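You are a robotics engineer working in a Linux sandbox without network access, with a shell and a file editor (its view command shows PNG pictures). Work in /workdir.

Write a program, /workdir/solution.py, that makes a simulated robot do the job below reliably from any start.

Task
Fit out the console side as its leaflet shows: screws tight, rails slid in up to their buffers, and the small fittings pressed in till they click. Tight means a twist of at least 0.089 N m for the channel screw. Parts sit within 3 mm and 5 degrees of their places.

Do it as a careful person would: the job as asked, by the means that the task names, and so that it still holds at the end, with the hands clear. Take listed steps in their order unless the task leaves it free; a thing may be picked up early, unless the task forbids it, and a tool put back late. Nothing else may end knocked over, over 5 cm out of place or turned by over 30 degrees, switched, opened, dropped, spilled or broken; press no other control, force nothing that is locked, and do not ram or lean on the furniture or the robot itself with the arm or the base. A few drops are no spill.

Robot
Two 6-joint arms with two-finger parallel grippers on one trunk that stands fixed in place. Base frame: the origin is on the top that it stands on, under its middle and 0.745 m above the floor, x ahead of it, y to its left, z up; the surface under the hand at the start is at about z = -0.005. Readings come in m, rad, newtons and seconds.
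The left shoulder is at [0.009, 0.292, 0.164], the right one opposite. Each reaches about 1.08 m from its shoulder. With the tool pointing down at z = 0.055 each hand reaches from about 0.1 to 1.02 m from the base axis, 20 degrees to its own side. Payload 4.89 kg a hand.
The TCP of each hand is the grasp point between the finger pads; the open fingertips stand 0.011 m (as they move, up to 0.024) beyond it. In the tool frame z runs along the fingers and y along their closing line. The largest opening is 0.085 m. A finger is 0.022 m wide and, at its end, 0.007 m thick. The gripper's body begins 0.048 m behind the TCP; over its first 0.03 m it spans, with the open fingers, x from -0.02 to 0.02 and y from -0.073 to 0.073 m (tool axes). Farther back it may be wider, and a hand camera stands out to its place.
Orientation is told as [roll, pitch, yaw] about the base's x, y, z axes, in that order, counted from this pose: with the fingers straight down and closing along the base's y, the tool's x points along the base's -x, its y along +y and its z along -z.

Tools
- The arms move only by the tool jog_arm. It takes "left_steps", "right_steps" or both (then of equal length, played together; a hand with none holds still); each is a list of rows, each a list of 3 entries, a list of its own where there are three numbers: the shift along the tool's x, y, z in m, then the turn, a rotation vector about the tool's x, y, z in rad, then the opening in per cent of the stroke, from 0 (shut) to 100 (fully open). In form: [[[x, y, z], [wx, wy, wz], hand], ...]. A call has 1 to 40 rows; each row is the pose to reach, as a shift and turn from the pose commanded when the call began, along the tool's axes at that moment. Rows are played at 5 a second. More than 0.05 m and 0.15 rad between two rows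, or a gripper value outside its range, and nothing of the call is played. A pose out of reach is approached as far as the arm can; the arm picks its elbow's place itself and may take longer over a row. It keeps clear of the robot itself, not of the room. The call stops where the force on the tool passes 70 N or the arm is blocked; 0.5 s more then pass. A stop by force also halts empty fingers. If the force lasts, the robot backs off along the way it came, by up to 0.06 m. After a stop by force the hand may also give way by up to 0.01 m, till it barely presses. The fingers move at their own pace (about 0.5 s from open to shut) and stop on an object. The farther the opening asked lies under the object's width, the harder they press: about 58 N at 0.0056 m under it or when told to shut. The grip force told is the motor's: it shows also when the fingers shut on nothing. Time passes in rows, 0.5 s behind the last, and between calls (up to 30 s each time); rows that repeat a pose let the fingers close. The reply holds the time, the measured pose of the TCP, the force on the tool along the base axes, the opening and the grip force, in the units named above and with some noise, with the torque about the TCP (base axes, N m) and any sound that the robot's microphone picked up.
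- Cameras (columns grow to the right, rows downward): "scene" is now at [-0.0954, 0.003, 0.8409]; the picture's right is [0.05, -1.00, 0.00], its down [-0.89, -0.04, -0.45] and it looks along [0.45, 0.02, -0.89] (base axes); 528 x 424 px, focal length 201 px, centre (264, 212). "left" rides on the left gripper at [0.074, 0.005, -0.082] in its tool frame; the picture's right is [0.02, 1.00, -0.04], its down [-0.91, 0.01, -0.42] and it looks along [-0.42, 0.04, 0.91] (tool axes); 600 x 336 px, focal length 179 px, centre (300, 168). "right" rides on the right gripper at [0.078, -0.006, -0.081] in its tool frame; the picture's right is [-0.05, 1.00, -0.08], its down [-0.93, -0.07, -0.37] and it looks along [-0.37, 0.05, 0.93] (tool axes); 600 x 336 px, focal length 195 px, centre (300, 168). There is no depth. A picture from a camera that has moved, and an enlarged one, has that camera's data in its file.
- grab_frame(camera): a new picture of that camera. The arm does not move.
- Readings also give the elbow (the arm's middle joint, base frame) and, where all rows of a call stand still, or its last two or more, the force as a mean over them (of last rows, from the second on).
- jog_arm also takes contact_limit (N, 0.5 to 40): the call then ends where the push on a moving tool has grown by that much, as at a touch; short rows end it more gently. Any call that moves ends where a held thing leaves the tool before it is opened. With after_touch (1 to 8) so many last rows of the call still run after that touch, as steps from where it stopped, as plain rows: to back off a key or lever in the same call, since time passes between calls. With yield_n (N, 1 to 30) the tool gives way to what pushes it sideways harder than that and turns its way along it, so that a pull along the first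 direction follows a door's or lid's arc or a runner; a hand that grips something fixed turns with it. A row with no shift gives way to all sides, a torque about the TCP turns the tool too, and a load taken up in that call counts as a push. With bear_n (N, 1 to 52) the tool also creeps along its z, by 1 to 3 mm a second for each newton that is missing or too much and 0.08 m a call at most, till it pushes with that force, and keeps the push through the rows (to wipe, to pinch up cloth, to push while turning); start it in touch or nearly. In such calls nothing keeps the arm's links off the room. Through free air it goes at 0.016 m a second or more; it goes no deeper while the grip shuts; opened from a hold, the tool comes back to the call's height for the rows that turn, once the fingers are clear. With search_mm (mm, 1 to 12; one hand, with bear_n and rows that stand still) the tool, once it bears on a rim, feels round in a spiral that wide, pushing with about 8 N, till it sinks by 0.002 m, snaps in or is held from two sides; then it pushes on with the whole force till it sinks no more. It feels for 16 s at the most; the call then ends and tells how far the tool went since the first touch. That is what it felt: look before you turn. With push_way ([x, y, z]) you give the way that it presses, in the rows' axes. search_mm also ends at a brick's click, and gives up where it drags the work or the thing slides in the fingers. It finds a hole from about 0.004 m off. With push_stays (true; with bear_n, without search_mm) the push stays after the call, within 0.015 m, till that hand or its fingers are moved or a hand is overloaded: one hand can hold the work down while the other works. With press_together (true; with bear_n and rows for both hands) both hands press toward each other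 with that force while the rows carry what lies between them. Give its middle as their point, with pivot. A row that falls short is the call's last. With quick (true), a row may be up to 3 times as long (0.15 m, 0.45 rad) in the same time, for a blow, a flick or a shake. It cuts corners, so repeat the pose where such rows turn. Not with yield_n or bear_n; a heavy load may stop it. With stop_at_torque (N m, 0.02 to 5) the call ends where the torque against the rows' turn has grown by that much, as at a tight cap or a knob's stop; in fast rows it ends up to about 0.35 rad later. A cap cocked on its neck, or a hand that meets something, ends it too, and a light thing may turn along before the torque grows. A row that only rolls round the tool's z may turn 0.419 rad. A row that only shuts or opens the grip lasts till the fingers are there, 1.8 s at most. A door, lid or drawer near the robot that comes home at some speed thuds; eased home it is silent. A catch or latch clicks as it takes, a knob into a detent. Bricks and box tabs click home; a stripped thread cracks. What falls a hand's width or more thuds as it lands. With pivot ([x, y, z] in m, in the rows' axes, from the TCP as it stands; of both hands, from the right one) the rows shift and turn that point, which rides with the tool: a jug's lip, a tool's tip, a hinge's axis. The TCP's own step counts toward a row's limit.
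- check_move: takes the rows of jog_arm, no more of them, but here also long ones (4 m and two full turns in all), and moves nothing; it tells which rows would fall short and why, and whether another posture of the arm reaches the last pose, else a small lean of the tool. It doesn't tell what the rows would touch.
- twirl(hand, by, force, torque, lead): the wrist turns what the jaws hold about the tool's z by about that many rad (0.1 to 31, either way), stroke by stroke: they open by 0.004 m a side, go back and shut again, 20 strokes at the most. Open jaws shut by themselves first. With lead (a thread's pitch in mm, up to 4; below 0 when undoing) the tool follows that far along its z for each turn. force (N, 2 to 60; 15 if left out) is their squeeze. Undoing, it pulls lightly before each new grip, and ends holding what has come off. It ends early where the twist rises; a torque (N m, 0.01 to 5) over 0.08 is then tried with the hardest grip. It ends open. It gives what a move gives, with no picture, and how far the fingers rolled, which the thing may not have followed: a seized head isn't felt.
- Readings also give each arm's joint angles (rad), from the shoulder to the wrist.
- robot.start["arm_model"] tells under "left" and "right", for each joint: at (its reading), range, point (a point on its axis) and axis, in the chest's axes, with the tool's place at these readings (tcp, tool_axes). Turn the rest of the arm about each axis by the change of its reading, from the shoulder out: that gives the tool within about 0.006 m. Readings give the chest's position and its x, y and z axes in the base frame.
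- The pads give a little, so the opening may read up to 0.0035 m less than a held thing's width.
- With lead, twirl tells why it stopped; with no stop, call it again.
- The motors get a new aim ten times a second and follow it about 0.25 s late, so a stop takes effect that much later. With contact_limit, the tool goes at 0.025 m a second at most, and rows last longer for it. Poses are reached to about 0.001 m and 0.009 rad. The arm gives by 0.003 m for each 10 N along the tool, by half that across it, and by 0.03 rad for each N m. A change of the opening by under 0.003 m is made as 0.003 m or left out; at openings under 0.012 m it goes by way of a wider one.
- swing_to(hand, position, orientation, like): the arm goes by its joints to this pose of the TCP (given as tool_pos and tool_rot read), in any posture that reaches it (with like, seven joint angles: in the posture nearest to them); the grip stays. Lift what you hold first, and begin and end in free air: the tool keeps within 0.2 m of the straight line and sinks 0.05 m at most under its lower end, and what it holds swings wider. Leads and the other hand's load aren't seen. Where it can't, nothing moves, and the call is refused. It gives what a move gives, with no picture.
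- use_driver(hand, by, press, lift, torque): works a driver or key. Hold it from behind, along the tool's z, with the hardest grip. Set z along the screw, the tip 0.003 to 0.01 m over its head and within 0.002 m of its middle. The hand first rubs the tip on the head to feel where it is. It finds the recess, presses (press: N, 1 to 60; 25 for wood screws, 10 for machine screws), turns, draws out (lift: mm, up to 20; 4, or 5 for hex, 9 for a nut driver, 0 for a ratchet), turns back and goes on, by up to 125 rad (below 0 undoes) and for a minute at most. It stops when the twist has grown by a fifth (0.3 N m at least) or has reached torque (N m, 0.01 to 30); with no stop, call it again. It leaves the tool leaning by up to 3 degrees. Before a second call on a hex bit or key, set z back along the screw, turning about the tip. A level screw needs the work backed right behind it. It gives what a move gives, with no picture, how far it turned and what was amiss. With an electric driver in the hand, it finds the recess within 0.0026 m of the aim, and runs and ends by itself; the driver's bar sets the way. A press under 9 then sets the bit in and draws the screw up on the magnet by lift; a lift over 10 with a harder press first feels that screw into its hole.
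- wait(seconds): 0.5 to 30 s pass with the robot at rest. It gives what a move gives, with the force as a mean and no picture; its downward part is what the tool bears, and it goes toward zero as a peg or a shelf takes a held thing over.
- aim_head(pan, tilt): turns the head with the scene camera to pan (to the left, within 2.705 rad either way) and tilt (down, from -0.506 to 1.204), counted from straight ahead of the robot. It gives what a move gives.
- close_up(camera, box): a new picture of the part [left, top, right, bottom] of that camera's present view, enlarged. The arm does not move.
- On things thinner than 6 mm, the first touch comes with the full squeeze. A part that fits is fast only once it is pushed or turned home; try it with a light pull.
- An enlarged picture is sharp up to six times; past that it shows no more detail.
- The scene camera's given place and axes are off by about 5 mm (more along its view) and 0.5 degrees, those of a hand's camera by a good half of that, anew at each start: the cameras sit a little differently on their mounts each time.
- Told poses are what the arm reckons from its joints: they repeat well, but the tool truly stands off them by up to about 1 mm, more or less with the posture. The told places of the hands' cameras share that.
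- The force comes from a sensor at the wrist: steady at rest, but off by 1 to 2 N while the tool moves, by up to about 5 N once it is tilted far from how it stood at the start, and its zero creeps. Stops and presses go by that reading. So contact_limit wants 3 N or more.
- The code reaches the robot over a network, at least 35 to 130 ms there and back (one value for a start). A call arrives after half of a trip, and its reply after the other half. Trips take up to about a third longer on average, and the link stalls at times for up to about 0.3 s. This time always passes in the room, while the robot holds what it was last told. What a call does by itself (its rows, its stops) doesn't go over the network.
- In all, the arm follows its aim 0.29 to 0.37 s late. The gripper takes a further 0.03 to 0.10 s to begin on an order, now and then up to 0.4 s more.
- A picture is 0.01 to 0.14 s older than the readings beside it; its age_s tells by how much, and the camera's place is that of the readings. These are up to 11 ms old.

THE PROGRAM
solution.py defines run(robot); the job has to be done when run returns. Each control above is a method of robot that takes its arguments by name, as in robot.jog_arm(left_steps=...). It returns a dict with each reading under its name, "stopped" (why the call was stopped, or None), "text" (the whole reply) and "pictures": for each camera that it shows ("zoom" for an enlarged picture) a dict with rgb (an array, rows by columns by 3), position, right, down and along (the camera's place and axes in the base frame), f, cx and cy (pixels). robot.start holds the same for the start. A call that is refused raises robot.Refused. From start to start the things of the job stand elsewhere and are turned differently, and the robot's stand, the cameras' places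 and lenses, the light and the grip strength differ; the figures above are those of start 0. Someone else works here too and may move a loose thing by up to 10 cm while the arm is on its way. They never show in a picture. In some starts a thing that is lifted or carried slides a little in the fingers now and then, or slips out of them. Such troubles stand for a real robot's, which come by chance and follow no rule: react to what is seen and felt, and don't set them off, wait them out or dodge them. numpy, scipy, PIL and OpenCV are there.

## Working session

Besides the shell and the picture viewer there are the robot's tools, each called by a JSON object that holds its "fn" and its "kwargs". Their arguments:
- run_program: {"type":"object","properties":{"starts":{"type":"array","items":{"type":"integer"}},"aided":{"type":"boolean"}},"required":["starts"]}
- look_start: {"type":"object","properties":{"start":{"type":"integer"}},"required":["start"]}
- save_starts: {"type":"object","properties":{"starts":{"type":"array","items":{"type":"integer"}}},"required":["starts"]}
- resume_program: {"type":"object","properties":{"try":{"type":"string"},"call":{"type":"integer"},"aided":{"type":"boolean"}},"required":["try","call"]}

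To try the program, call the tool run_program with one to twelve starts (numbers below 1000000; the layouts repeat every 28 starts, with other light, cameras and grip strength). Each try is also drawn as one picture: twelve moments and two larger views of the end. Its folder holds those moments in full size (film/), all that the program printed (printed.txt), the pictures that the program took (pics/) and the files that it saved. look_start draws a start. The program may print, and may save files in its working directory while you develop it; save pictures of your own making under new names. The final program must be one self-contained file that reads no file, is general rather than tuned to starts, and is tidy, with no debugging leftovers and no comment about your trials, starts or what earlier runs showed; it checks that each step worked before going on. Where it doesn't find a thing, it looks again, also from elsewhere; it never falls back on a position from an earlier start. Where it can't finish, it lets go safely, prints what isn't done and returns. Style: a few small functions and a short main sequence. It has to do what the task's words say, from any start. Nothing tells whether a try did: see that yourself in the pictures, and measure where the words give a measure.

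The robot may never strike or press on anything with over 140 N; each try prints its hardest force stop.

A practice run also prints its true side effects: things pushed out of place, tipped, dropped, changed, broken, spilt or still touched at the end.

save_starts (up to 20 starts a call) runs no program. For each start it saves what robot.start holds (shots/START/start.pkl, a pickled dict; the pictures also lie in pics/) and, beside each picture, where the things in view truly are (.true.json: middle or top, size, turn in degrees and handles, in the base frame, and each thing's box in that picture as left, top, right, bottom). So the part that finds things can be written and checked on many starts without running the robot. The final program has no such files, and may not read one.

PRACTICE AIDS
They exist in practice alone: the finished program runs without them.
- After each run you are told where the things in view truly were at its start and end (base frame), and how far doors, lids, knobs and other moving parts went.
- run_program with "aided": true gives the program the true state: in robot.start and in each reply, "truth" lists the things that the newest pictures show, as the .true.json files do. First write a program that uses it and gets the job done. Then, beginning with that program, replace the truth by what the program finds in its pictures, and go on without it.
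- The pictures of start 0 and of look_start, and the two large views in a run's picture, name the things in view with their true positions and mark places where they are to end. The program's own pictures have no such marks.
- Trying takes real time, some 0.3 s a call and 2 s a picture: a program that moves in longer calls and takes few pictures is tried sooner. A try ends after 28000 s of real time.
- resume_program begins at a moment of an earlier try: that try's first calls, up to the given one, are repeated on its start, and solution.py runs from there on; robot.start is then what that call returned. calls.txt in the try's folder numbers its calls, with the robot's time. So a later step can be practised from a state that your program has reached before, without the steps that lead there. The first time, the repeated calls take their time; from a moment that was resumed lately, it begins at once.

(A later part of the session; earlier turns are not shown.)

```bash
cd /workdir && cat src/a_base.py src/b_panel.py
```

```text
"""Fits out the console side: channels, screws, buffers, rails, catches, clips, dowels.

Poses are 4 x 4 matrices in the base frame. Lengths are in millimetres, save at the robot's interface.
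"""
import dataclasses
import itertools

import cv2
import numpy as np
from scipy.optimize import least_squares
from scipy.spatial import ConvexHull
from scipy.spatial.transform import Rotation


class Trouble(Exception):
    """A step did not work out."""


# ---------------------------------------------------------------- geometry

def shift(x=0.0, y=0.0, z=0.0):
    pose = np.eye(4)
    pose[:3, 3] = x, y, z
    return pose


def turn(x=0.0, y=0.0, z=0.0):
    """A turn by a rotation vector in degrees."""
    pose = np.eye(4)
    pose[:3, :3] = cv2.Rodrigues(np.radians([x, y, z]))[0]
    return pose


def from_six(six):
    return shift(*six[:3]) @ turn(*six[3:])


def to_six(pose):
    return np.r_[pose[:3, 3], Rotation.from_matrix(pose[:3, :3]).as_rotvec(degrees=True)]


def apply(pose, points):
    return np.asarray(points, float) @ pose[:3, :3].T + pose[:3, 3]


def gap(a, b):
    """Distance and angle between two poses."""
    six = to_six(inv(a) @ b)
    return norm(six[:3]), norm(six[3:])


def heading(pose):
    return np.degrees(np.arctan2(pose[1, 0], pose[0, 0]))


def at_height(pose, z):
    return shift(z=z - pose[2, 3]) @ pose


inv, norm = np.linalg.inv, np.linalg.norm
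DOWN = np.diag([-1.0, 1.0, -1.0, 1.0])  # the tool pointing down, its camera on the -x side


# ---------------------------------------------------------------- pictures

class View:
    """A picture with the pose of its camera."""

    def __init__(self, picture, correction=np.eye(4), white=1.0, screens=()):
        self.rgb = (np.asarray(picture["rgb"]) / white).astype(np.float32)
        self.screens = list(screens)  # solids that may hide a part of a thing
        self.f = picture["f"]
        self.centre = np.array([picture["cx"], picture["cy"]]) - 0.5
        self.size = np.array(self.rgb.shape[1::-1])
        axes = np.column_stack([picture[k] for k in ("right", "down", "along")])
        self.told = shift(*1000 * np.asarray(picture["position"]))
        self.told[:3, :3] = Rotation.from_matrix(axes).as_matrix()
        self.pose = self.told @ correction

    def project(self, points):
        local = apply(inv(self.pose), points)
        return self.centre + self.f * local[..., :2] / np.maximum(local[..., 2:], 1.0)

    def on_level(self, pixels, z):
        """Where the rays through the pixels meet the level z."""
        flat = (np.asarray(pixels) - self.centre) / self.f
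        rays = flat @ self.pose[:3, :2].T + self.pose[:3, 2]
        return self.pose[:3, 3] + rays * (z - self.pose[2, 3]) / np.minimum(rays[..., 2:], -1e-3)

    def sample(self, image, pixels):
        """The values at the pixels of an image that has the picture's size."""
        rows = np.float32(pixels).reshape(-1, pixels.shape[-2], 2)
        values = cv2.remap(image, rows, None, cv2.INTER_LINEAR, borderMode=cv2.BORDER_REPLICATE)
        return values.reshape(pixels.shape[:-1] + image.shape[2:])

    def shows(self, pixels, margin=2):
        return np.all((pixels >= margin) & (pixels <= self.size - 1 - margin), axis=-1)

    def box_round(self, points, margin):
        """The box to enlarge so that it shows the points, six times at the most."""
        pixels = np.clip(self.project(points).reshape(-1, 2), 0, self.size)
        low, high = pixels.min(0) - margin, pixels.max(0) + margin
        half = self.size * np.clip(((high - low) / self.size).max(), 1 / 6, 1) / 2
        middle = np.clip((low + high) / 2, half, self.size - half)
        return [int(round(v)) for v in (*(middle - half), *(middle + half))]


# ---------------------------------------------------------------- hands

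STROKE = 85.0


def tip_reach(width):
    """How far the fingertips stand beyond the TCP at this opening."""
    return np.sqrt(57.15 ** 2 - (width / 2 - 5.5) ** 2) - 33.15


class Hand:
    """One arm with its gripper and its camera."""

    def __init__(self, robot, name):
        self.robot, self.name, self.side = robot, name, 1 if name == "left" else -1
        self.reply = robot.start
        self.aim = self.pose
        self.opening = STROKE
        self.wide = View(robot.start["pictures"][name])
        self.mount = inv(self.pose) @ self.wide.told
        self.correction = np.eye(4)

    def read(self, what):
        return np.asarray(self.reply[f"{self.name}_{what}"], float)

    @property
    def pose(self):
        pose = shift(*1000 * self.read("tool_pos"))
        pose[:3, :3] = Rotation.from_euler("xyz", self.read("tool_rot")).as_matrix()
        return pose @ DOWN

    @property
    def width(self):
        return 1000 * float(self.read("gripper_width"))

    def row(self, pose):
        six = to_six(inv(self.aim) @ pose)
        return [(six[:3] / 1000).tolist(), np.radians(six[3:]).tolist(), 100 * self.opening / STROKE]

    def reaches(self, *poses):
        """Whether the arm can go through the poses without meeting the robot itself or a joint's end."""
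        try:
            text = self.robot.check_move(**{f"{self.name}_steps": [self.row(pose) for pose in poses]})["text"]
        except self.robot.Refused:
            return False
        return "every row is in reach" in text

    def jog(self, *poses, step=35.0, rows=0, **options):
        """Goes through the poses and stays for some rows. Tells why it stopped early, if it did."""
        path = []
        for start, end in zip((self.aim,) + poses, poses):
            six = to_six(inv(start) @ end)
            count = int(max(norm(six[:3]) / step, norm(six[3:]) / 8) + 0.99)
            path += [start @ from_six(six * (k + 1) / count) for k in range(count)]
        path += [poses[-1]] * max(rows, 1 - len(path))
        for k in range(0, len(path), 40):
            part = path[k:k + 40]
            self.reply = self.robot.jog_arm(**{f"{self.name}_steps": [self.row(pose) for pose in part]}, **options)
            self.aim = self.pose if self.reply["stopped"] or "bear_n" in options else part[-1]
            if self.reply["stopped"]:
                break
        return self.reply["stopped"]

    def move(self, *poses, step=35.0, rows=0):
        """Goes through the poses in free air."""
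        for _ in range(3):
            if self.jog(*poses, step=step, rows=rows):
                raise Trouble(f"the {self.name} arm was {self.reply['stopped']}")
            distance, angle = gap(poses[-1], self.pose)
            if distance < 2 and angle < 1:
                return
            self.aim, poses = self.pose, poses[-1:]
            if norm(self.read("contact_force")) > 14:
                break
        raise Trouble(f"the {self.name} arm does not get to its aim")

    def rest(self):
        """Lets the arm settle, and gives the force on the tool."""
        self.reply = self.robot.wait(seconds=0.5)
        return self.read("mean force")

    def grip(self, opening):
        self.opening = float(np.clip(opening, 0, STROKE))
        self.jog(self.aim, rows=2)

    def look(self, points=None, margin=8):
        """A picture from the hand's camera, enlarged round the points if there are any."""
        self.wide.pose = self.pose @ self.mount @ self.correction
        box = None if points is None else self.wide.box_round(points, margin)
        if box is None or box[2] - box[0] > 0.9 * self.wide.size[0]:
            picture = self.robot.grab_frame(camera=self.name)["pictures"][self.name]
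        else:
            picture = self.robot.close_up(camera=self.name, box=box)["pictures"]["zoom"]
        return View(picture, self.correction)


# ---------------------------------------------------------------- the panel
# Its frame lies in the middle of its top face, with x toward the edge that takes the clips.

LANES = (-45.0, 45.0)
DOWEL_HOLES = [(x, y) for y in (107.0, -107.0) for x in (-110.0, 0.0, 110.0)]
PEG_X, SCREW_X, CLIP_X = (-131.0, 64.0), (-91.0, 24.0), 131.0
HOLES = np.array([(x, y, 0.0) for x, y in DOWEL_HOLES]
                 + [(x, y, 0.0) for y in LANES for x in PEG_X + SCREW_X]
                 + [(CLIP_X, y + side, 0.0) for y in LANES for side in (-10, 10)])
PANEL_TOP = 42.0  # over the bench


def dark_spots(view):
    """The middles of the dark spots that have bright ground all round them."""
    grey = view.rgb.mean(2)
    ground = cv2.morphologyEx(cv2.GaussianBlur(grey, (0, 0), 1.0), cv2.MORPH_CLOSE, np.ones((31, 31)))
    dark = (grey < 0.75 * ground) & (ground > 0.7 * np.percentile(grey, 98))
    _, labels, boxes, _ = cv2.connectedComponentsWithStats(dark.astype(np.uint8))
    spots = []
    for label, (x, y, w, h, area) in enumerate(boxes):
        if area < max(3, 0.4 * w * h) or not view.shows(np.array([[x, y], [x + w, y + h]]), 6).all():
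            continue
        window = np.s_[y - 6:y + h + 6, x - 6:x + w + 6]
        away = cv2.distanceTransform((labels[window] != label).astype(np.uint8), cv2.DIST_L2, 3)
        ring = grey[window][(away > 2.5) & (away < 5)]
        weight = np.clip(1.86 - 2 * grey[window] / np.median(ring), 0, 1) * (away < 2.5)
        if np.percentile(ring, 2) > 0.8 * np.median(ring) and weight.sum() > 1:
            rows, columns = np.mgrid[window]
            spots.append([np.average(columns, weights=weight), np.average(rows, weights=weight)])
    return np.reshape(spots, (-1, 2))


def match_pattern(pattern, points, tolerance, stretch):
    """Lays a flat pattern over the points. Gives the indices of the pairs that meet, in both."""
    model, seen = pattern[:, 0] + 1j * pattern[:, 1], points[:, 0] + 1j * points[:, 1]
    first, second = np.nonzero(~np.eye(len(seen), dtype=bool))
    best, pairs = 0.0, (np.zeros(0, int), np.zeros(0, int))
    for a, b in itertools.combinations(model, 2):
        factor = (seen[second] - seen[first]) / (b - a)
        fits = abs(abs(factor) - 1) < stretch
        if abs(b - a) < 60 or not fits.any():
            continue
        laid = seen[first[fits], None] + factor[fits, None] * (model - a)
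        misses = abs(laid[:, :, None] - seen)
        scores = np.clip(1 - (misses.min(2) / tolerance) ** 2, 0, 1).sum(1)
        if scores.max() > best:
            best, miss = scores.max(), misses[scores.argmax()]
            met = np.flatnonzero(miss.min(1) < tolerance)
            pairs = met, miss.argmin(1)[met]
    return pairs


def lay_flat(pattern, points):
    """The level pose that brings the pattern's points nearest to the given ones."""
    a, b = (pattern - pattern.mean(0)) @ [1, 1j, 0], (points - points.mean(0)) @ [1, 1j, 0]
    return shift(*points.mean(0)) @ turn(z=np.angle(np.vdot(a, b), deg=True)) @ shift(*-pattern.mean(0))


def panel_holes(view, z):
    """The panel's holes that the view shows, in the panel's frame, and their pixels."""
    spots = dark_spots(view)[:80]
    holes, seen = match_pattern(HOLES, view.on_level(spots, z), 3.0, 0.1)
    return HOLES[holes], spots[seen]


def find_panel(robot):
    """The panel's rough pose, from the head camera."""
    z = PANEL_TOP - 5
    for pan in (None, 0.0, 0.5, -0.5):
        if pan is not None:
            robot.aim_head(pan=pan, tilt=1.1)
        wide = View(robot.grab_frame(camera="scene")["pictures"]["scene"])
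        places = np.array([(x, y, z) for x in range(200, 520, 20) for y in range(-300, 320, 20)], float)
        square = np.array([(x, y, 0) for x in range(-100, 101, 25) for y in range(-125, 126, 25)])
        pixels = wide.project(places[:, None] + square).astype(np.float32)
        whiteness = cv2.remap(wide.rgb.min(2), pixels, None, cv2.INTER_LINEAR).mean(1)
        box = wide.box_round(places[whiteness.argmax()] + 1.4 * square, 2)
        view = View(robot.close_up(camera="scene", box=box)["pictures"]["zoom"])
        holes, pixels = panel_holes(view, z)
        if len(holes) >= 11:
            return lay_flat(holes, view.on_level(pixels, z))
    raise Trouble("the console side is not to be seen")


def calibrate(hand, panel):
    """Views the panel's holes from several sides, corrects the hand's camera, and gives the panel's pose."""
    sightings, mounts = [], []
    for x, y, z, roll, pitch, yaw in ((60, 0, 150, 0, 0, 0), (0, -30, 90, 0, 0, 80), (10, 0, 85, 22, 0, 30),
                                      (0, 0, 85, 0, -20, 0), (30, 0, 90, 0, 20, 0), (10, 0, 85, -22, 0, -30),
                                      (0, 30, 90, 0, 0, -80), (20, 0, 60, 0, 0, 0)):
        hand.move(shift(*panel[:3, 3] + (x, y, z)) @ turn(roll, pitch) @ turn(z=yaw) @ DOWN)
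        hand.rest()
        view = hand.look()
        holes, pixels = panel_holes(view, panel[2, 3])
        mounts.append(to_six(inv(hand.mount) @ inv(hand.pose) @ view.told))
        if len(holes) >= 6 and gap(lay_flat(holes, view.on_level(pixels, panel[2, 3])), panel)[1] < 5:
            sightings.append((view, holes, pixels))
    if len(sightings) < 5:
        raise Trouble(f"the {hand.name} camera does not make out the panel's holes")

    def misses(x):
        errors = [x[:3] / 30, x[3:6] / 3]
        for view, holes, pixels in sightings:
            view.pose = view.told @ from_six(x[:6])
            errors.append((view.project(apply(panel @ shift(*x[6:9]) @ turn(z=x[9]), holes)) - pixels).ravel())
        return np.concatenate(errors)

    x = least_squares(misses, least_squares(misses, np.zeros(10), loss="soft_l1").x, loss="cauchy", f_scale=0.4).x
    hand.correction = from_six(x[:6])
    hand.mount = hand.mount @ from_six(np.mean(mounts, axis=0))
    return panel @ shift(*x[6:9]) @ turn(z=x[9])
```

```bash
cd /workdir && cat src/c_parts.py src/d_sight.py
```

```text
# ---------------------------------------------------------------- the things and their places

def box(x, y, z):
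    """The corners of a box. Each side is a span, or a length centred on zero."""
    return np.array(list(itertools.product(*(s if np.ndim(s) else (-s / 2, s / 2) for s in (x, y, z)))), float)


def rod(diameter, z, x=0.0):
    rim = diameter / 2 * np.exp(2j * np.pi * np.arange(16) / 16)
    return np.array([(x + p.real, p.imag, level) for p in rim for level in z])


def planes_of(solid):
    return np.unique(ConvexHull(solid).equations.round(6), axis=0)


def edge_points(solid):
    """Points along the edges of a convex solid, each with the direction of its edge."""
    planes = planes_of(solid)
    on_plane = abs(solid @ planes[:, :3].T + planes[:, 3]) < 1e-3
    points = []
    for a, b in itertools.combinations(range(len(solid)), 2):
        if (on_plane[a] & on_plane[b]).sum() >= 2:
            edge = solid[b] - solid[a]
            count = max(1, round(min(norm(edge) / 1.2, 2 * np.sqrt(norm(edge)))))
            points += [(solid[a] + edge * (k + 0.5) / count, edge / norm(edge)) for k in range(count)]
    return points


@dataclasses.dataclass(eq=False)
class Kind:
    """A kind of thing, made of convex solids. Its frame has z up and x along it; the fingers close along y."""
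    name: str
    solids: list
    tint: tuple  # its shares of red, green and blue under white light, in per cent
    turns: tuple = (0,)  # the turns about z that leave it as it is
    width: float = 0.0  # between the fingers
    tips: float = 0.0  # the level of the fingertips
    spots: tuple = (0,)  # where along x it may be held, the best first
    entry: float = 0.0  # how far it goes into its seat
    sunk: float = 0.0  # how far its origin lies under the top of the tray

    def __post_init__(self):
        corners = np.vstack(self.solids)
        self.bounds = corners.min(0), corners.max(0)
        self.corners = corners[ConvexHull(corners).vertices]
        self.middle = np.mean(self.bounds, axis=0)
        self.planes = [planes_of(solid) for solid in self.solids]
        self.marks = [k for k, solid in enumerate(self.solids) if np.ptp(solid[:, 2]) < 0.3]
        self.edges = np.array([point for solid in self.solids for point in edge_points(solid)])


def both_sides(*solids):
    return [solid * (1, side, 1) for solid in solids for side in (1, -1)]


ROUND = tuple(range(0, 360, 30))
CHANNEL = Kind("channel", [box(250, 45, (0, 2.5)), box((122.5, 125), 45, (0, 13.5)), rod(4.6, (2.5, 10), 113),
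                           rod(5, (2.4, 2.6), -70), rod(5, (2.4, 2.6), 45),
                           *both_sides(box(250, (20, 22.5), (0, 13.5)), box((-125, 103), (16, 22.5), (11, 13.5)),
                                       box((-110, -9), (10.5, 13), (2.4, 2.6)), box((0, 101), (10.5, 13), (2.4, 2.6)))],
               (30, 32, 38), width=45, tips=3, spots=(10, 30, 50, 70, 85, 100, -20), entry=6)
RAIL = Kind("rail", [box(228, 27, (7.5, 12.3)), box((-114, -111.5), 20, (12.3, 26)), box((-65, -35), 7.5, (12.2, 12.4)),
                     *(box((x - 5.5, x + 5.5), 4.2, (12.2, 12.4)) for x in (-94, 6, 46, 91)),
                     np.vstack([box((-114, 102), 38, (0, 7.5)), box((113, 114), 30, (2, 5.5))[4:]])],
            (32, 33, 35), width=38, tips=1, spots=(-15, -35, -55, 5))
SCREW = Kind("screw", [rod(8.8, (12.2, 15.7)), rod(4.6, (0.3, 6)), rod(4.6, (6, 12.2)), rod(5.6, (15.6, 15.8))],
             (19, 32, 49), ROUND, width=9, tips=10, entry=2.5, sunk=6)
BUFFER = Kind("buffer", [box(15.5, 25.7, (0.2, 20.8))], (17, 30, 53), (0, 180), width=26, tips=12.5, entry=8)
CATCH = Kind("catch", [box(43.5, 11.8, (0.2, 9.3)), box((-21.8, -10.2), 11.8, (9.3, 13.6))],
             (65, 20, 15), width=12, tips=2, spots=(0, -6, 6), entry=4)
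CLIP = Kind("clip", [box(33.6, 15.8, (0.2, 8.5)), *both_sides(box(33.6, (2.1, 7.9), (8.5, 17.8)))],
            (50, 28, 22), (0, 180), width=16, tips=6, entry=8)
DOWEL = Kind("dowel", [np.vstack([rod(7.9, (12, z)), rod(6.2, (end,))]) for z, end in ((1, 0), (29, 30))],
             (42, 34, 24), ROUND, width=8, tips=18, entry=12, sunk=12)
DRIVER = Kind("driver", [box(40.5, 40.5, (86, 219)), box(11, 2.6, (219.9, 220.1)), box(2.6, 11, (219.9, 220.1))],
              (21, 52, 27), (0, 90, 180, 270), width=42, tips=173, entry=64)
HAND_DRIVER = Kind("hand driver", [rod(28, (80, 186))], (65, 16, 19), ROUND)
BLOCK = Kind("tool block", [box(190, 70, (0, 70))], (46, 36, 18), (0, 180))
LEAFLET = Kind("leaflet", [box(420, (0, 2), (0, 297))], (34, 34, 32))

TRAY_TOP, RACK_TOP = 16 - PANEL_TOP, 9 - PANEL_TOP
CHANNEL_FLOOR = 2.5
SEATS = {
    CHANNEL: [shift(-21, y) for y in LANES],
    SCREW: [shift(x, y) for y in LANES for x in SCREW_X],
    BUFFER: [shift(92, y, CHANNEL_FLOOR) for y in LANES],
    RAIL: [shift(-30, y, CHANNEL_FLOOR) for y in LANES],
    CATCH: [shift(-80, y, CHANNEL_FLOOR + 12) for y in LANES],
    CLIP: [shift(CLIP_X, y) @ turn(z=90) for y in LANES],
    DOWEL: [shift(x, y, -DOWEL.entry) for x, y in DOWEL_HOLES],
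}


# ---------------------------------------------------------------- finding things in pictures

WOOD = (40, 33, 27)


def finger_solids(tool, opening):
    half, tip = opening / 2 + 0.3, tip_reach(opening)
    solids = both_sides(box(22, (half, half + 6), (tip - 37, tip)),
                        box(15, (half + 6, half + 13), (tip - 40, tip - 7)),
                        np.vstack([box(38, (half + 1, half + 20), (tip - 45, tip - 38)),
                                   box(40, (6, 70), (-90, tip - 75))]))
    return [planes_of(solid) @ inv(tool) for solid in solids + [box(60, 80, (-130, -72))]]


def likeness(kind, rgb):
    """How well each pixel has the kind's tint, from 0 to 1."""
    tint = 100 * (rgb + 1) / (rgb + 1).sum(-1, keepdims=True)
    slack = max(3.5, 0.4 * norm(np.subtract(kind.tint, WOOD)))
    return np.exp(-0.5 * ((tint - np.float32(kind.tint)) ** 2).sum(-1) / np.float32(slack ** 2))


def first_hits(solids, eye, rays):
    """For each ray: how far it gets, and the solid and the face's normal that it meets there."""
    depth, index, normal = np.full(len(rays), 1e6), np.full(len(rays), -1), np.zeros((len(rays), 3))
    for k, planes in enumerate(solids):
        slope = rays @ planes[:, :3].T + 1e-12
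        ways = -(planes[:, :3] @ eye + planes[:, 3]) / slope
        ways_in = np.where(slope < 0, ways, -np.inf)
        way_in = ways_in.max(1)
        hit = (way_in > 0) & (way_in < np.minimum(depth, np.where(slope > 0, ways, np.inf).min(1)))
        depth[hit], index[hit], normal[hit] = way_in[hit], k, planes[ways_in.argmax(1)[hit], :3]
    return depth, index, normal


class Trace:
    """The edges that a thing should show in a view, to be laid against the picture at a scale in mm."""

    def __init__(self, kind, pose, view, scale):
        eye, (points, tangents) = apply(inv(pose), view.pose[:3, 3]), kind.edges.transpose(1, 0, 2)
        distance = norm(points - eye, axis=1)
        across = np.cross(points - eye, tangents)
        across /= norm(across, axis=1, keepdims=True)
        solids = kind.planes + [planes @ pose for planes in view.screens]
        depth, index, normal = map(np.array, zip(*(
            first_hits(solids, eye, (points + way * across - eye) / distance[:, None]) for way in (0.12, -0.12))))
        on_thing = (index >= 0) & (index < len(kind.planes))
        edge = (((normal[0] * normal[1]).sum(1) < 0.8) | (abs(depth[0] - depth[1]) > 2)
                | (np.isin(index, kind.marks).sum(0) == 1))
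        seen = (edge & on_thing.any(0) & (abs(depth.min(0) - distance) < 2)
                & view.shows(view.project(apply(pose, points)), 3))
        self.view, self.points, self.across = view, points[seen], across[seen]
        self.inside = (1.0 * on_thing[0] - on_thing[1])[seen]  # 1 or -1 on the outline, by the side the thing is on
        self.share = seen.sum() / len(points)
        step = max(0.8, scale * view.f / distance.mean())
        self.scale = step * distance.mean() / view.f
        offsets = view.project(apply(pose, self.points + self.across)) - view.project(apply(pose, self.points))
        self.offsets = step * offsets / norm(offsets, axis=1, keepdims=True)
        self.image = cv2.GaussianBlur(np.dstack([view.rgb, likeness(kind, view.rgb)]), (0, 0), 0.6 * step)

    def evidence(self, poses):
        """For each pose and edge point: how plain the edge is there, and how well the tint ends there."""
        pixels = self.view.project(self.points @ poses[:, :3, :3].transpose(0, 2, 1) + poses[:, None, :3, 3])
        a, b = (self.view.sample(self.image, pixels + way * self.offsets) for way in (1, -1))
        contrast = abs(a - b)[..., :3].sum(-1) / ((a + b)[..., :3].sum(-1) + 90)
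        return contrast / (contrast + 0.08), (a - b)[..., 3] * self.inside


def fit(kind, views, guess, frame, spread):
    """Lays a thing's edges on the views. It may be off the guess by `spread` (mm, degrees) in the frame's axes.

    Gives its pose, and how clearly it shows there, from 0 to 1.
    """
    free = np.diag(spread)[np.flatnonzero(spread)]

    def poses(errors):
        six = errors @ free
        moves = np.tile(np.eye(4), (len(six), 1, 1))
        moves[:, :3, 3], moves[:, :3, :3] = six[:, :3], Rotation.from_rotvec(six[:, 3:], degrees=True).as_matrix()
        return frame @ moves @ inv(frame) @ guess

    def best_of(errors):
        scores = np.hstack([sum(trace.evidence(poses(errors))) for trace in traces]).mean(1)
        return errors[np.argmax(scores - 0.004 * (errors ** 2).sum(1))]

    error, units = np.zeros(len(free)), np.eye(len(free))
    reach = max(0.8, min(max(spread[:3]), 0.3 * np.ptp(kind.bounds, axis=0)[:2].min()))
    for scale in np.geomspace(reach, 0.35, 5):
        pose = poses(error[None])[0]
        traces = [trace for trace in (Trace(kind, pose, view, scale) for view in views) if len(trace.points) > 8]
        if not traces:
            return guess, 0.0
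        if scale == reach:
            error = best_of(np.random.default_rng(0).normal(0, 0.7, (400, len(free))))
        slopes = np.vstack([np.transpose([((apply(inv(pose) @ moved, trace.points) - trace.points) * trace.across).sum(1)
                                          for moved in poses(error + 0.01 * units)]) / trace.scale
                            for trace in traces]) / 0.01
        for way in 2 * list(np.linalg.svd(slopes, full_matrices=False)[2]):
            step = min(0.1, 0.25 / (abs(slopes @ way).max() + 1e-6))
            error = best_of(error + np.arange(-20, 21)[:, None] * step * way)
    pose = poses(error[None])[0]
    return pose, clearness(traces, pose)


def clearness(traces, pose):
    """How much better the edges lie on the pictures at this pose than a little beside it."""
    gains = []
    for trace in traces:
        beside = [shift(*3 * trace.scale * trace.view.pose[:3, :2] @ (np.cos(a), np.sin(a))) for a in np.arange(0.4, 6.3, 0.785)]
        edges, tints = trace.evidence(np.array([np.eye(4)] + beside) @ pose)
        gains.append((edges + tints)[0] - np.median((edges + tints)[1:], axis=0))
    return float(np.concatenate(gains).mean())


def standing_out(rgb, size):
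    """How much each pixel differs from the ground round it, from 0 to 1."""
    ground = cv2.medianBlur(np.clip(rgb, 0, 255).astype(np.uint8), size | 1).astype(np.float32)
    contrast = abs(rgb - ground).sum(2) / ((rgb + ground).sum(2) + 30)
    return contrast / (contrast + 0.08)


def likely_places(kind, view, plane, rest, count):
    """Where on the plane the picture looks most like the thing in the posture `rest`: pixels and headings."""
    length, width, _ = np.ptp(apply(rest, kind.corners), axis=0)
    cell = min(length, width) / 8
    rim = apply(inv(plane), view.on_level(view.size * [(0, 0), (0, 1), (1, 0), (1, 1)], plane[2, 3]))[:, :2]
    low, high = np.clip([rim.min(0), rim.max(0)], (-620, -450), (620, 450))
    x, y = np.meshgrid(*(np.arange(a, b + 2 * cell, cell) for a, b in zip(low, high)))
    places = apply(plane, np.dstack([x, y, 0 * x]))
    pixels, rays = view.project(places), (places - view.pose[:3, 3]).reshape(-1, 3)
    rgb = view.sample(cv2.GaussianBlur(view.rgb, (0, 0), 0.8), pixels)
    signs = likeness(kind, rgb) * (standing_out(rgb, 40) if length < 100 else 1)
    signs *= view.shows(pixels) & (first_hits(view.screens, view.pose[:3, 3], rays)[0] > 0.85).reshape(x.shape)
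    yaws, scores = np.arange(0, 180, 4 if length > 100 else 15), []
    half = int(np.hypot(length, width) / 2 / cell) + 4
    grid = cell * (np.arange(-half, half + 1) + 1j * np.arange(-half, half + 1)[:, None])
    for yaw in yaws:
        local = grid * np.exp(-1j * np.radians(yaw))
        beyond = np.maximum(abs(local.real) - length / 2, abs(local.imag) - width / 2) / cell
        inner, ring = beyond <= 0, (beyond > 0) & (beyond < 3.5)
        scores.append(cv2.filter2D(signs, -1, inner / inner.sum() - ring / ring.sum(), borderType=cv2.BORDER_CONSTANT))
    best = np.max(scores, axis=0)
    peaks = np.argwhere((best > 0.05) & (best == cv2.dilate(best, np.ones((11, 11)))))
    peaks = sorted(map(tuple, peaks), key=lambda peak: -best[peak])[:count]
    return [(pixels[peak], yaws[np.argmax([score[peak] for score in scores])], best[peak]) for peak in peaks]
```

```bash
cd /workdir && cat src/f_room.py dev/common.py dev/m6.py
```

```text
# ---------------------------------------------------------------- the arms in the room

def arm_shape(side, tool, opening):
    """The arm and its hand as balls (x, y, z, radius), and the spare to the ends of its reach in mm."""
    base, axis = np.array([60, 420 * side, 164.0]), tool[:3, 2]
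    wrist = tool[:3, 3] - 242 * axis
    radius = norm((wrist - base)[:2])
    pan = np.arctan2(*(wrist - base)[1::-1]) + side * np.arcsin(134 / max(radius, 134))
    out, left = np.array([np.cos(pan), np.sin(pan), 0]), np.array([-np.sin(pan), np.cos(pan), 0])
    inward, back = -side * left, np.cross(left, axis)
    back /= norm(back)
    forearm_end = wrist + 100 * back - 127 * inward
    span = complex((forearm_end - base) @ out, forearm_end[2] - base[2])
    lift = np.angle(span) + np.arccos(min((425 ** 2 - 392 ** 2 + abs(span) ** 2) / (850 * abs(span)), 1))
    elbow = base + 425 * (np.cos(lift) * out + (0, 0, np.sin(lift))) + 7 * inward
    arm = [(*elbow, 48), (*elbow + 20 * inward, 65), (*forearm_end - 20 * inward, 52), (*wrist + 50 * back, 50)]
    arm += [(*forearm_end + way * inward, 52) for way in (30, 80, 127)]
    arm += [(*forearm_end + share * (elbow - forearm_end), 48) for share in (0.15, 0.3, 0.45)]
    half, tip = opening / 2, tip_reach(opening)
    finger = [(x, half + y, tip - z, r) for x in (-7, 7) for y, z, r in ((3, 3.5, 3.5), (6, 13, 7), (6, 25, 8))]
    finger += [(0, half + 9, tip - 38, 13), (0, half + 16, tip - 53, 16), (0, 0.6 * half + 36, tip - 70, 17),
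               (0, 0.2 * half + 52, tip - 85, 18), (0, 35, -90, 25)]
    hand = np.array([(x, way * y, z, r) for x, y, z, r in finger for way in (1, -1)]
                    + [(0, 0, z, 47) for z in (-100, -140, -190, -242)] + [(84, 0, -92, 32), (50, 0, -120, 30)])
    roll = np.degrees(np.arccos(np.clip(back @ tool[:3, 0], -1, 1)))
    spare = min(800 - abs(span), radius - 190, 168 - roll)
    return np.vstack([arm, np.c_[apply(tool, hand[:, :3]), hand[:, 3]]]), spare


@dataclasses.dataclass(eq=False)
class Thing:
    kind: Kind
    pose: np.ndarray
    fitted: bool = False


class Room:
    """The workplace round the panel, and the things seen in it."""

    FIXTURES = {"bench": ((-2000, -2000, -500), (2000, 2000, -PANEL_TOP)),
                "side wall": ((600, -2000, -500), (2000, 2000, 2000)),
                "back wall": ((-2000, 430, -500), (2000, 2000, 2000)),
                "jig": ((-170, -140, -500), (170, 140, -8)),
                "panel": ((-150, -120, -500), (150, 120, 0)),
                "tray": ((195, -140, -500), (435, 40, TRAY_TOP))}

    def __init__(self, panel):
        self.panel, self.things = panel, []

    def clearance(self, balls, without=None):
        """How far the balls keep off everything but the one thing."""
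        blocks = [(self.panel, *bounds) for bounds in self.FIXTURES.values()]
        blocks += [(thing.pose, *thing.kind.bounds) for thing in self.things if thing is not without]
        poses, low, high = (np.array(column, float) for column in zip(*blocks))
        local = (balls[:, :3] - poses[:, None, :3, 3]) @ poses[:, :3, :3]
        outside = np.maximum(low[:, None] - local, local - high[:, None])
        return (norm(np.maximum(outside, 0), axis=2) + np.minimum(outside.max(2), 0) - balls[:, 3]).min()

    def spare(self, hand, tool, opening, without=None):
        balls, reach = arm_shape(hand.side, tool, opening)
        return min(reach, self.clearance(balls, without))

    def spare_along(self, hand, path):
        """The least room on the way, against what its ends have."""
        poses = [a @ from_six(share * to_six(inv(a) @ b)) for a, b in zip([hand.aim] + path, path)
                 for share in np.linspace(0, 1, 2 + int(gap(a, b)[0] / 20 + gap(a, b)[1] / 10))]
        spares = [self.spare(hand, pose, hand.width) for pose in poses]
        return min(spares) - min(0, spares[0], spares[-1])

    def way(self, hand, goal, level=75.0):
        """A free way to the goal, if there is one, with the TCP at least `level` over the panel in between."""
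        ways = []
        for height in self.panel[2, 3] + level + np.array([0, 50, 120, 220]):
            first, last = (at_height(pose, max(pose[2, 3], height)) for pose in (hand.aim, goal))
            middle = shift(*self.panel[:2, 3], max(height, (first[2, 3] + last[2, 3]) / 2))
            as_first, as_last = (middle @ shift(*-pose[:3, 3]) @ pose for pose in (first, last))
            neutral = middle @ turn(z=-45 * hand.side) @ DOWN
            ways += [[first, *via, last, goal] for via in ([], [as_first, as_last], [as_first, neutral, as_last])]
        return next((way for way in ways if self.spare_along(hand, way) > -1 and hand.reaches(*way)), None)

    def travel(self, hand, goal, level=75.0, step=35.0):
        way = self.way(hand, goal, level)
        if not way:
            raise Trouble(f"the {hand.name} arm has no free way")
        hand.move(*way, step=step, rows=3)

    def face(self, hand, target, distance, tilts=(0, 15, 30), yaws=(0, -45, -90, 45, -135, 90)):
        """Brings the hand's camera before the target, looking down at one of the tilts and along one of the yaws."""
        for tilt, yaw, slant in itertools.product(tilts, yaws, (10, 22)):
            camera = shift(*target) @ turn(z=yaw * hand.side) @ turn(y=-tilt) @ shift(z=distance)
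            tool = camera @ turn(y=slant) @ DOWN @ shift(*-hand.mount[:3, 3])
            way = self.spare(hand, tool, hand.opening) > 3 and self.way(hand, tool)
            if way:
                return hand.move(*way, rows=3)
        raise Trouble(f"the {hand.name} camera cannot get a view")
# ---- dev helpers
import pickle as _pk
from PIL import Image as _Im
np.set_printoptions(precision=2,suppress=True,linewidth=200)
TRUTH={}
def things(r):
    t=r.get('truth')
    return [] if t is None else (t['things'] if isinstance(t,dict) else t)
def extra(r):
    return ' | '.join(l for l in r['text'].split('\n') if not l.startswith(('time:','left_','right_','chest','head pan','left joints','right joints','stops so far')))
def six(p): return np.r_[p[:3,3],Rotation.from_matrix(p[:3,:3]).as_euler('xyz',degrees=True)]
def savepic(name,v): _Im.fromarray(v.rgb.astype(np.uint8)).save(name+'.png')
def pack(v): return dict(rgb=v.rgb.astype(np.uint8),f=v.f,centre=v.centre,size=v.size,told=v.told,pose=v.pose)
class Spy:
    def __init__(s,robot): s._r=robot; s.start=robot.start; s.Refused=robot.Refused; s.T=list(things(robot.start)); s.n=0; s.now=[]
    def __getattr__(s,k):
        f=getattr(s._r,k)
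        def g(**kw):
            s.n+=1
            r=f(**kw)
            if r.get('pictures'):
                s.now=things(r)
                for x in s.now:
                    s.T=[y for y in s.T if not (y['name']==x['name'] and norm(np.array(y['centre'])-x['centre'])<.006)]+[x]
            return r
        return g
    def where(s,name):
        return [shift(*1000*np.array(x['centre']))@turn(z=x['yaw']) for x in sorted(s.T,key=lambda x:x['centre'][0] if 'runner' in name and 'buf' not in name else -x['centre'][1]) if x['name']==name]
VERBOSE=[0]
_jog=Hand.jog
def _vjog(s,*poses,**kw):
    r=_jog(s,*poses,**kw)
    e=to_six(inv(poses[-1])@s.pose); x=extra(s.reply)
    if VERBOSE[0]>1 or (VERBOSE[0] and (x or norm(e[:3])>1.3 or norm(e[3:])>.8 or len(kw)>1)):
        print(' #%d'%s.robot.n,s.name[0],six(s.pose)[[0,1,2,5]].round(1),'e',e.round(1),'F',s.read('contact_force'),'w',round(s.width,1),{k:v for k,v in kw.items() if k!='step'} or '',x.replace('the force on the tool changed by as much as was asked; the commanded pose now lies on the row\'s line, as far along as the tool got','touch')[:330])
    return r
Hand.jog=_vjog
def start0(robot):
    robot=Spy(robot); L,R=Hand.__new__(Hand),Hand.__new__(Hand)
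    for h,n in((L,'left'),(R,'right')):
        r=robot.wait(seconds=.5); r['pictures']=robot.grab_frame(camera=n)['pictures']; robot.start=r; h.__init__(robot,n)
        h.opening=h.width if h.read('finger_force')<5 else 0; h.opening=min(h.opening,85)
    L.correction=from_six([-0.2,.55,.6,-.04,-.18,-.16]); R.correction=from_six([-1.48,.9,-3,.13,.15,-.3])
    return robot,L,R,shift(321.5,49.45,36.4)@turn(z=-91.24)
def grasp_at(x,tip,width,lean=0,side=0):
    return shift(x,0,tip+6*abs(np.sin(np.radians(lean))))@turn(y=lean)@turn(z=side)@shift(z=tip_reach(width))@DOWN
TN={CHANNEL:('runner channel',3.75),RAIL:('runner rail',13),SCREW:('channel screw',8),BUFFER:('runner buffer',10.5),CATCH:('release catch',5),CLIP:('panel clip',5),DOWEL:('fluted dowel',15)}
def run(robot):
    robot=Spy(robot); VERBOSE[0]=0; D=[]; L,R=Hand(robot,'left'),Hand(robot,'right'); log=[]
    def rec(tag,v,**k):
        D.append(dict(tag=tag,v=pack(v),T=robot.now,L=L.pose,R=R.pose,w=L.width,**k)); return v
    try: body(robot,L,R,rec,D)
    finally: _pk.dump(D,open('D.pkl','wb'))
def body(robot,L,R,rec,D):
    PN=find_panel(robot); room=Room(PN); P0=PN
    sv=View(robot.grab_frame(camera='scene')['pictures']['scene'])
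    L.move(at_height(L.aim,360),shift(420,330,400)@DOWN)
    R.move(shift(*R.aim[:2,3]+(60,0),380)@DOWN,shift(500,-230,380)@DOWN,shift(*PN[:2,3]+(80,0),330)@DOWN)
    PR=calibrate(R,PN); D.append(dict(tag='calR',PR=PR,Rc=R.correction,Rm=R.mount)); PN=room.panel=PR
    room.travel(R,PN@shift(320,170,330)@turn(z=90)@DOWN,300); R.rest(); rec('over_drv',R.look()); rec('overz_drv',R.look(apply(PN,box((200,440),(80,260),(150,185)))))
    R.move(shift(480,-250,560)@DOWN,shift(360,-170,660)@DOWN)
    L.move(shift(380,150,330)@DOWN)
    PN=room.panel=calibrate(L,PN); print('panel',six(PN)[[0,1,2,5]],to_six(inv(PN)@PR)[[0,1,2,5]])
    D.append(dict(tag='cal',PN=PN,P0=P0,Lc=L.correction,Lm=L.mount))
    L.move(shift(380,250,400)@DOWN,shift(400,350,560)@DOWN)
    rec('scene',View(robot.grab_frame(camera='scene')['pictures']['scene']))
    for n,pts in (('leaf',[(-350,150,-42),(180,400,230)]),('drv',[(150,50,-42),(500,300,190)]),('tray',[(180,-150,-26),(450,50,0)]),('rack',[(-500,-200,-42),(-170,220,-42)])):
        rec('scene_'+n,View(robot.close_up(camera='scene',box=sv.box_round(apply(PN,pts),4))['pictures']['zoom']))
    for n,u,v,z in(('rack',-300,60,230),('tray',230,-40,150)):
        for dv in (0,50,100):
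            try: room.travel(L,PN@shift(u,v+dv,z)@turn(z=90 if n=='rack' else 0)@turn(y=dv/6+(10 if n=='rack' else -15))@DOWN,level=200); break
            except Trouble as e: print(n,dv,e)
        L.rest(); rec('over_'+n,L.look()); rec('overz_'+n,L.look(apply(PN,[(-500,-180,-33),(-170,200,-33)] if n=='rack' else [(195,-140,-26),(435,40,-26)])))
    for t in robot.T:
        if 'size' not in t: continue
        c=1000*np.array(t['centre']); s=1000*np.array(t['size']); p=shift(*c)@turn(z=t['yaw'])
        if 'driver' in t['name'] or 'block' in t['name']: room.things.append(Thing(Kind(t['name'],[box(*s)]),p,True))
        if 'side leaflet' in t['name']: room.things.append(Thing(Kind('leaflet',[box(420,(0,60),(0,300))]),at_height(p,PN[2,3]-42)@shift(y=-96)@turn(x=-28),True))
    def truth(kind,src):
        out=[]
        for t in src:
            if t['name']==TN[kind][0]:
                p=shift(*1000*np.array(t['centre']))@turn(z=t['yaw']-90*(kind is CLIP))@shift(z=-TN[kind][1]); out.append((p,t['tilt']))
        return out
    for kind in TN:
        room.things+=[Thing(kind,p) for p,_ in truth(kind,robot.T)]
    def nearest(kind,P): return min(truth(kind,robot.now),key=lambda t:gap(t[0],P)[0],default=(None,None))
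    def plan(kind,seat):
        C=[]
        for n,th in enumerate(sorted([t for t in room.things if t.kind is kind and not t.fitted],key=lambda t:gap(t.pose,PN)[0])):
            for spin,(k,x),lean,side in itertools.product(kind.turns,enumerate(kind.spots),(0,10,-10,20,-20,30,-30,38,45,-45),(0,180) if len(kind.turns)==1 else (0,)):
                g=grasp_at(x,kind.tips,kind.width,lean,side); P=th.pose@turn(z=spin)
                yaw=abs(heading(inv(PN)@P@turn(z=side-10)))
                C.append((abs(lean)+6*k+yaw/12+n*3,len(C),th,P,g))
        for c,_,th,P,g in sorted(C):
            G=P@g; V=G@shift(z=-50)
            if min(room.spare(L,p,kind.width+10,th) for p in (G,V,at_height(G,PN[2,3]+75)))<0: continue
            Ss=[seat@turn(z=s) for s in kind.turns]; Ss=[S for S in Ss if kind is not SCREW or abs((inv(PN)@S)[0,1])>.9]
            Ss=sorted([S for S in Ss if room.spare(L,shift(z=12)@S@g,kind.width+10)>0],key=lambda S:gap(S,P)[1]+.1*abs(heading(inv(PN)@S)-20))
            mid=shift(*PN[:2,3],PN[2,3]+130)@shift(*-G[:3,3])@G
            if Ss and L.reaches(at_height(L.aim,max(L.aim[2,3],130)),mid,at_height(V,max(V[2,3],PN[2,3]+75)),V,G,at_height(G,PN[2,3]+75)): return th,P,g,Ss[0]
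        raise Trouble('no grasp')
    def down(): return (-L.aim[2,:3]).tolist()
    for kind in (CHANNEL,SCREW,BUFFER,RAIL,CATCH,CLIP,DOWEL):
      out=[]
      for seat in SEATS[kind]:
       for attempt in range(3):
        try:
            th,P,g,S=plan(kind,PN@seat); L.opening=kind.width+14; corners=box(*np.transpose(kind.bounds))
            room.travel(L,P@g@shift(z=-50),75); rec('pre',L.look(apply(P,corners),15),kind=kind.name,P=P)
            Q,tilt=nearest(kind,P)
            if Q is None or gap(Q,P)[0]>3:
                print('MOVED',kind.name,robot.n,apply(inv(PN),P[:3,3]).round(),Q is not None and to_six(inv(P)@Q).round(),tilt)
                L.move(L.aim@shift(z=-60)); rec('moved',L.look()); 
                new=[p for p,_ in truth(kind,robot.now) if all(gap(p,t.pose)[0]>4 for t in room.things)]
                if new: th.pose=new[0]; print(' to',six(inv(PN)@new[0]).round())
                else: room.things.remove(th)
                continue
            G=P@g; L.opening=kind.width+10; L.move(G@shift(z=-20))
            if L.jog(G,contact_limit=10,step=4): out.append('touch%.0f'%gap(G,L.pose)[0])
            L.grip(kind.width+4); L.grip(0)
            if L.reply['stopped']: out.append('gripstop')
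            e=to_six(g@inv(L.pose)@P); H=shift(*(inv(L.pose)@P)[:3,3]*(1,0,1))@shift(*-inv(g)[:3,3])@inv(g)
            room.things.remove(th); L.move(shift(z=14)@L.aim,step=4)
            ent=shift(-240,0,12) if kind is RAIL else shift(z=kind.entry+5)
            room.travel(L,S@ent@inv(H),75,step=25); rec('held',L.look(apply(L.pose@H,corners),15),kind=kind.name,H=H,S=S)
            Q,tilt=nearest(kind,L.pose@H)
            if Q is None or gap(Q,L.pose@H)[0]>25: Q,tilt=L.pose@H,0; out.append('unseen')
            d=apply(inv(L.pose),Q[:3,3])-H[:3,3]
            if norm(d)>1.9 or tilt>4:
                print('SLID',kind.name,robot.n,d.round(1),tilt); H=shift(*d*(1,0,1))@H; L.move(shift(z=4)@S@ent@inv(H))
            now=lambda: to_six(inv(S)@L.pose@H)
            if kind is RAIL:
                L.move(S@shift(-240,0,.5)@inv(H),step=10); x=(inv(H))[0,3]
                if L.jog(S@shift(-133-x,0,.5)@inv(H),contact_limit=10,step=5): out.append('jam%.0f'%now()[0])
                L.grip(50); L.move(shift(z=35)@L.aim); L.grip(0)
                p=grasp_at(-125,2,0); L.move(S@shift(-145-x,0,35)@p); L.move(S@shift(-145-x)@p,step=10); L.jog(S@shift(8)@p,contact_limit=10,step=5)
                L.move(shift(z=40)@L.aim@shift(x=10))
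            else:
                if kind is CHANNEL: L.move(S@shift(85,0,8)@turn(y=1)@shift(-85)@inv(H)); L.jog(shift(z=-8)@L.aim,contact_limit=5,step=1.5)
                else: L.jog(shift(z=-3)@S@inv(H),contact_limit=5,step=1.5)
                z=(inv(S)@L.pose@H@shift(85*(kind is CHANNEL)))[2,3]; out.append('%.1f'%z)
                if z>kind.entry-(1.5 if kind is CHANNEL else .7): L.jog(L.aim,rows=2,bear_n=10,search_mm=3,push_way=down()); out.append('s%.1f'%now()[2])
                if kind is CHANNEL:
                    for y in (0,1,-1,0): L.jog(S@shift(85,0,0)@turn(0,-.3,y)@shift(-85)@inv(H))
                elif kind is not SCREW and 'snap' not in L.reply['text']:
                    for f in (20,35,50):
                        L.jog(L.aim,rows=6,bear_n=f,push_way=down())
                        if 'snap' in L.reply['text']: out.append('snap%d'%f); break
                L.grip(kind.width+10); L.move(shift(z=30)@L.aim)
            L.move(shift(z=20)@L.aim); rec('done',L.look(apply(S,corners),15),kind=kind.name,S=S); Q,tilt=nearest(kind,S)
            if Q is None or gap(Q,S)[0]>1.8: print('BAD',kind.name,robot.n,Q is not None and to_six(inv(S)@Q).round(1),tilt)
            room.things.append(Thing(kind,S,True)); break
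        except Trouble as e:
            print('TROUBLE',kind.name,robot.n,str(e)[:130],extra(L.reply)[:40],apply(inv(PN),L.pose[:3,3]).round(),L.width)
            if 'no grasp' in str(e): break
            L.rest(); L.opening=60; L.move(shift(z=50)@L.aim); rec('lost',L.look(),kind=kind.name)
            for p,t in truth(kind,robot.now):
                if all(gap(p,x.pose)[0]>4 for x in room.things):
                    print(' lies',six(inv(PN)@p).round(),t)
                    if t<5: room.things.append(Thing(kind,p))
      print(kind.name,' '.join(out))
      if kind is SCREW:
        L.opening=85; room.travel(L,shift(400,330,300)@DOWN); R.move(shift(500,-250,520)@DOWN)
        th=[t for t in room.things if 'electric' in t.kind.name][0]
        G=min([at_height(th.pose,PN[2,3]+159)@turn(z=a)@DOWN for a in (0,90,180,270)],key=lambda G:-min(8,room.spare(R,G,56,th))+abs(heading(G@DOWN))/50)
        R.opening=70; room.travel(R,shift(z=90)@G,280); R.rest(); rec('drv',R.look()); rec('drvz',R.look(apply(G,box(50,50,(-25,120)))))
        t=[t for t in robot.now if 'electric' in t['name']][0]
        if norm(1000*np.array(t['centre'])-th.pose[:3,3])>2: print('MOVED driver',t['centre'],th.pose[:3,3]); return
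        R.opening=56; R.move(shift(z=50)@G); R.jog(G,contact_limit=10,step=5); R.grip(46); R.grip(0); room.things.remove(th); R.move(shift(z=85)@G,step=10); tip=shift(z=195); out=[]
        for k,seat in enumerate(SEATS[SCREW]):
            T=shift(*(PR@seat)[:3,3]+(0,0,20))@shift(*-G[:3,3])@G@inv(tip); room.travel(R,shift(z=20)@T,245,step=25)
            if k==0: 
                for yaws in((-110,-130,-90),(-50,-30,-70)):
                    try: room.face(L,(R.pose@tip)[:3,3],230,(60,50),yaws); rec('bit0',L.look(apply(R.pose@tip,[(0,0,10),(0,0,-40)])))
                    except Trouble as e: print(yaws,e)
            R.rest(); rec('bit',L.look(apply(R.pose@tip,[(0,0,10),(0,0,-40)])))
            R.move(T,step=5); R.reply=robot.use_driver(hand='right',by=100,press=20,lift=4); R.aim=R.pose; out.append('%.1f'%to_six(inv(T)@R.pose)[2]+('' if 'twist has grown' in R.reply['text'] else extra(R.reply)[-40:])); R.move(shift(z=25)@R.aim)
        room.travel(R,shift(z=85)@G,245,step=25); R.jog(G,contact_limit=6,step=5); print('driver',' '.join(out),gap(G,R.pose)[0]); R.grip(56); R.move(shift(z=70)@G); room.things.append(th)
        R.move(shift(480,-250,560)@DOWN,shift(360,-170,660)@DOWN)
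```

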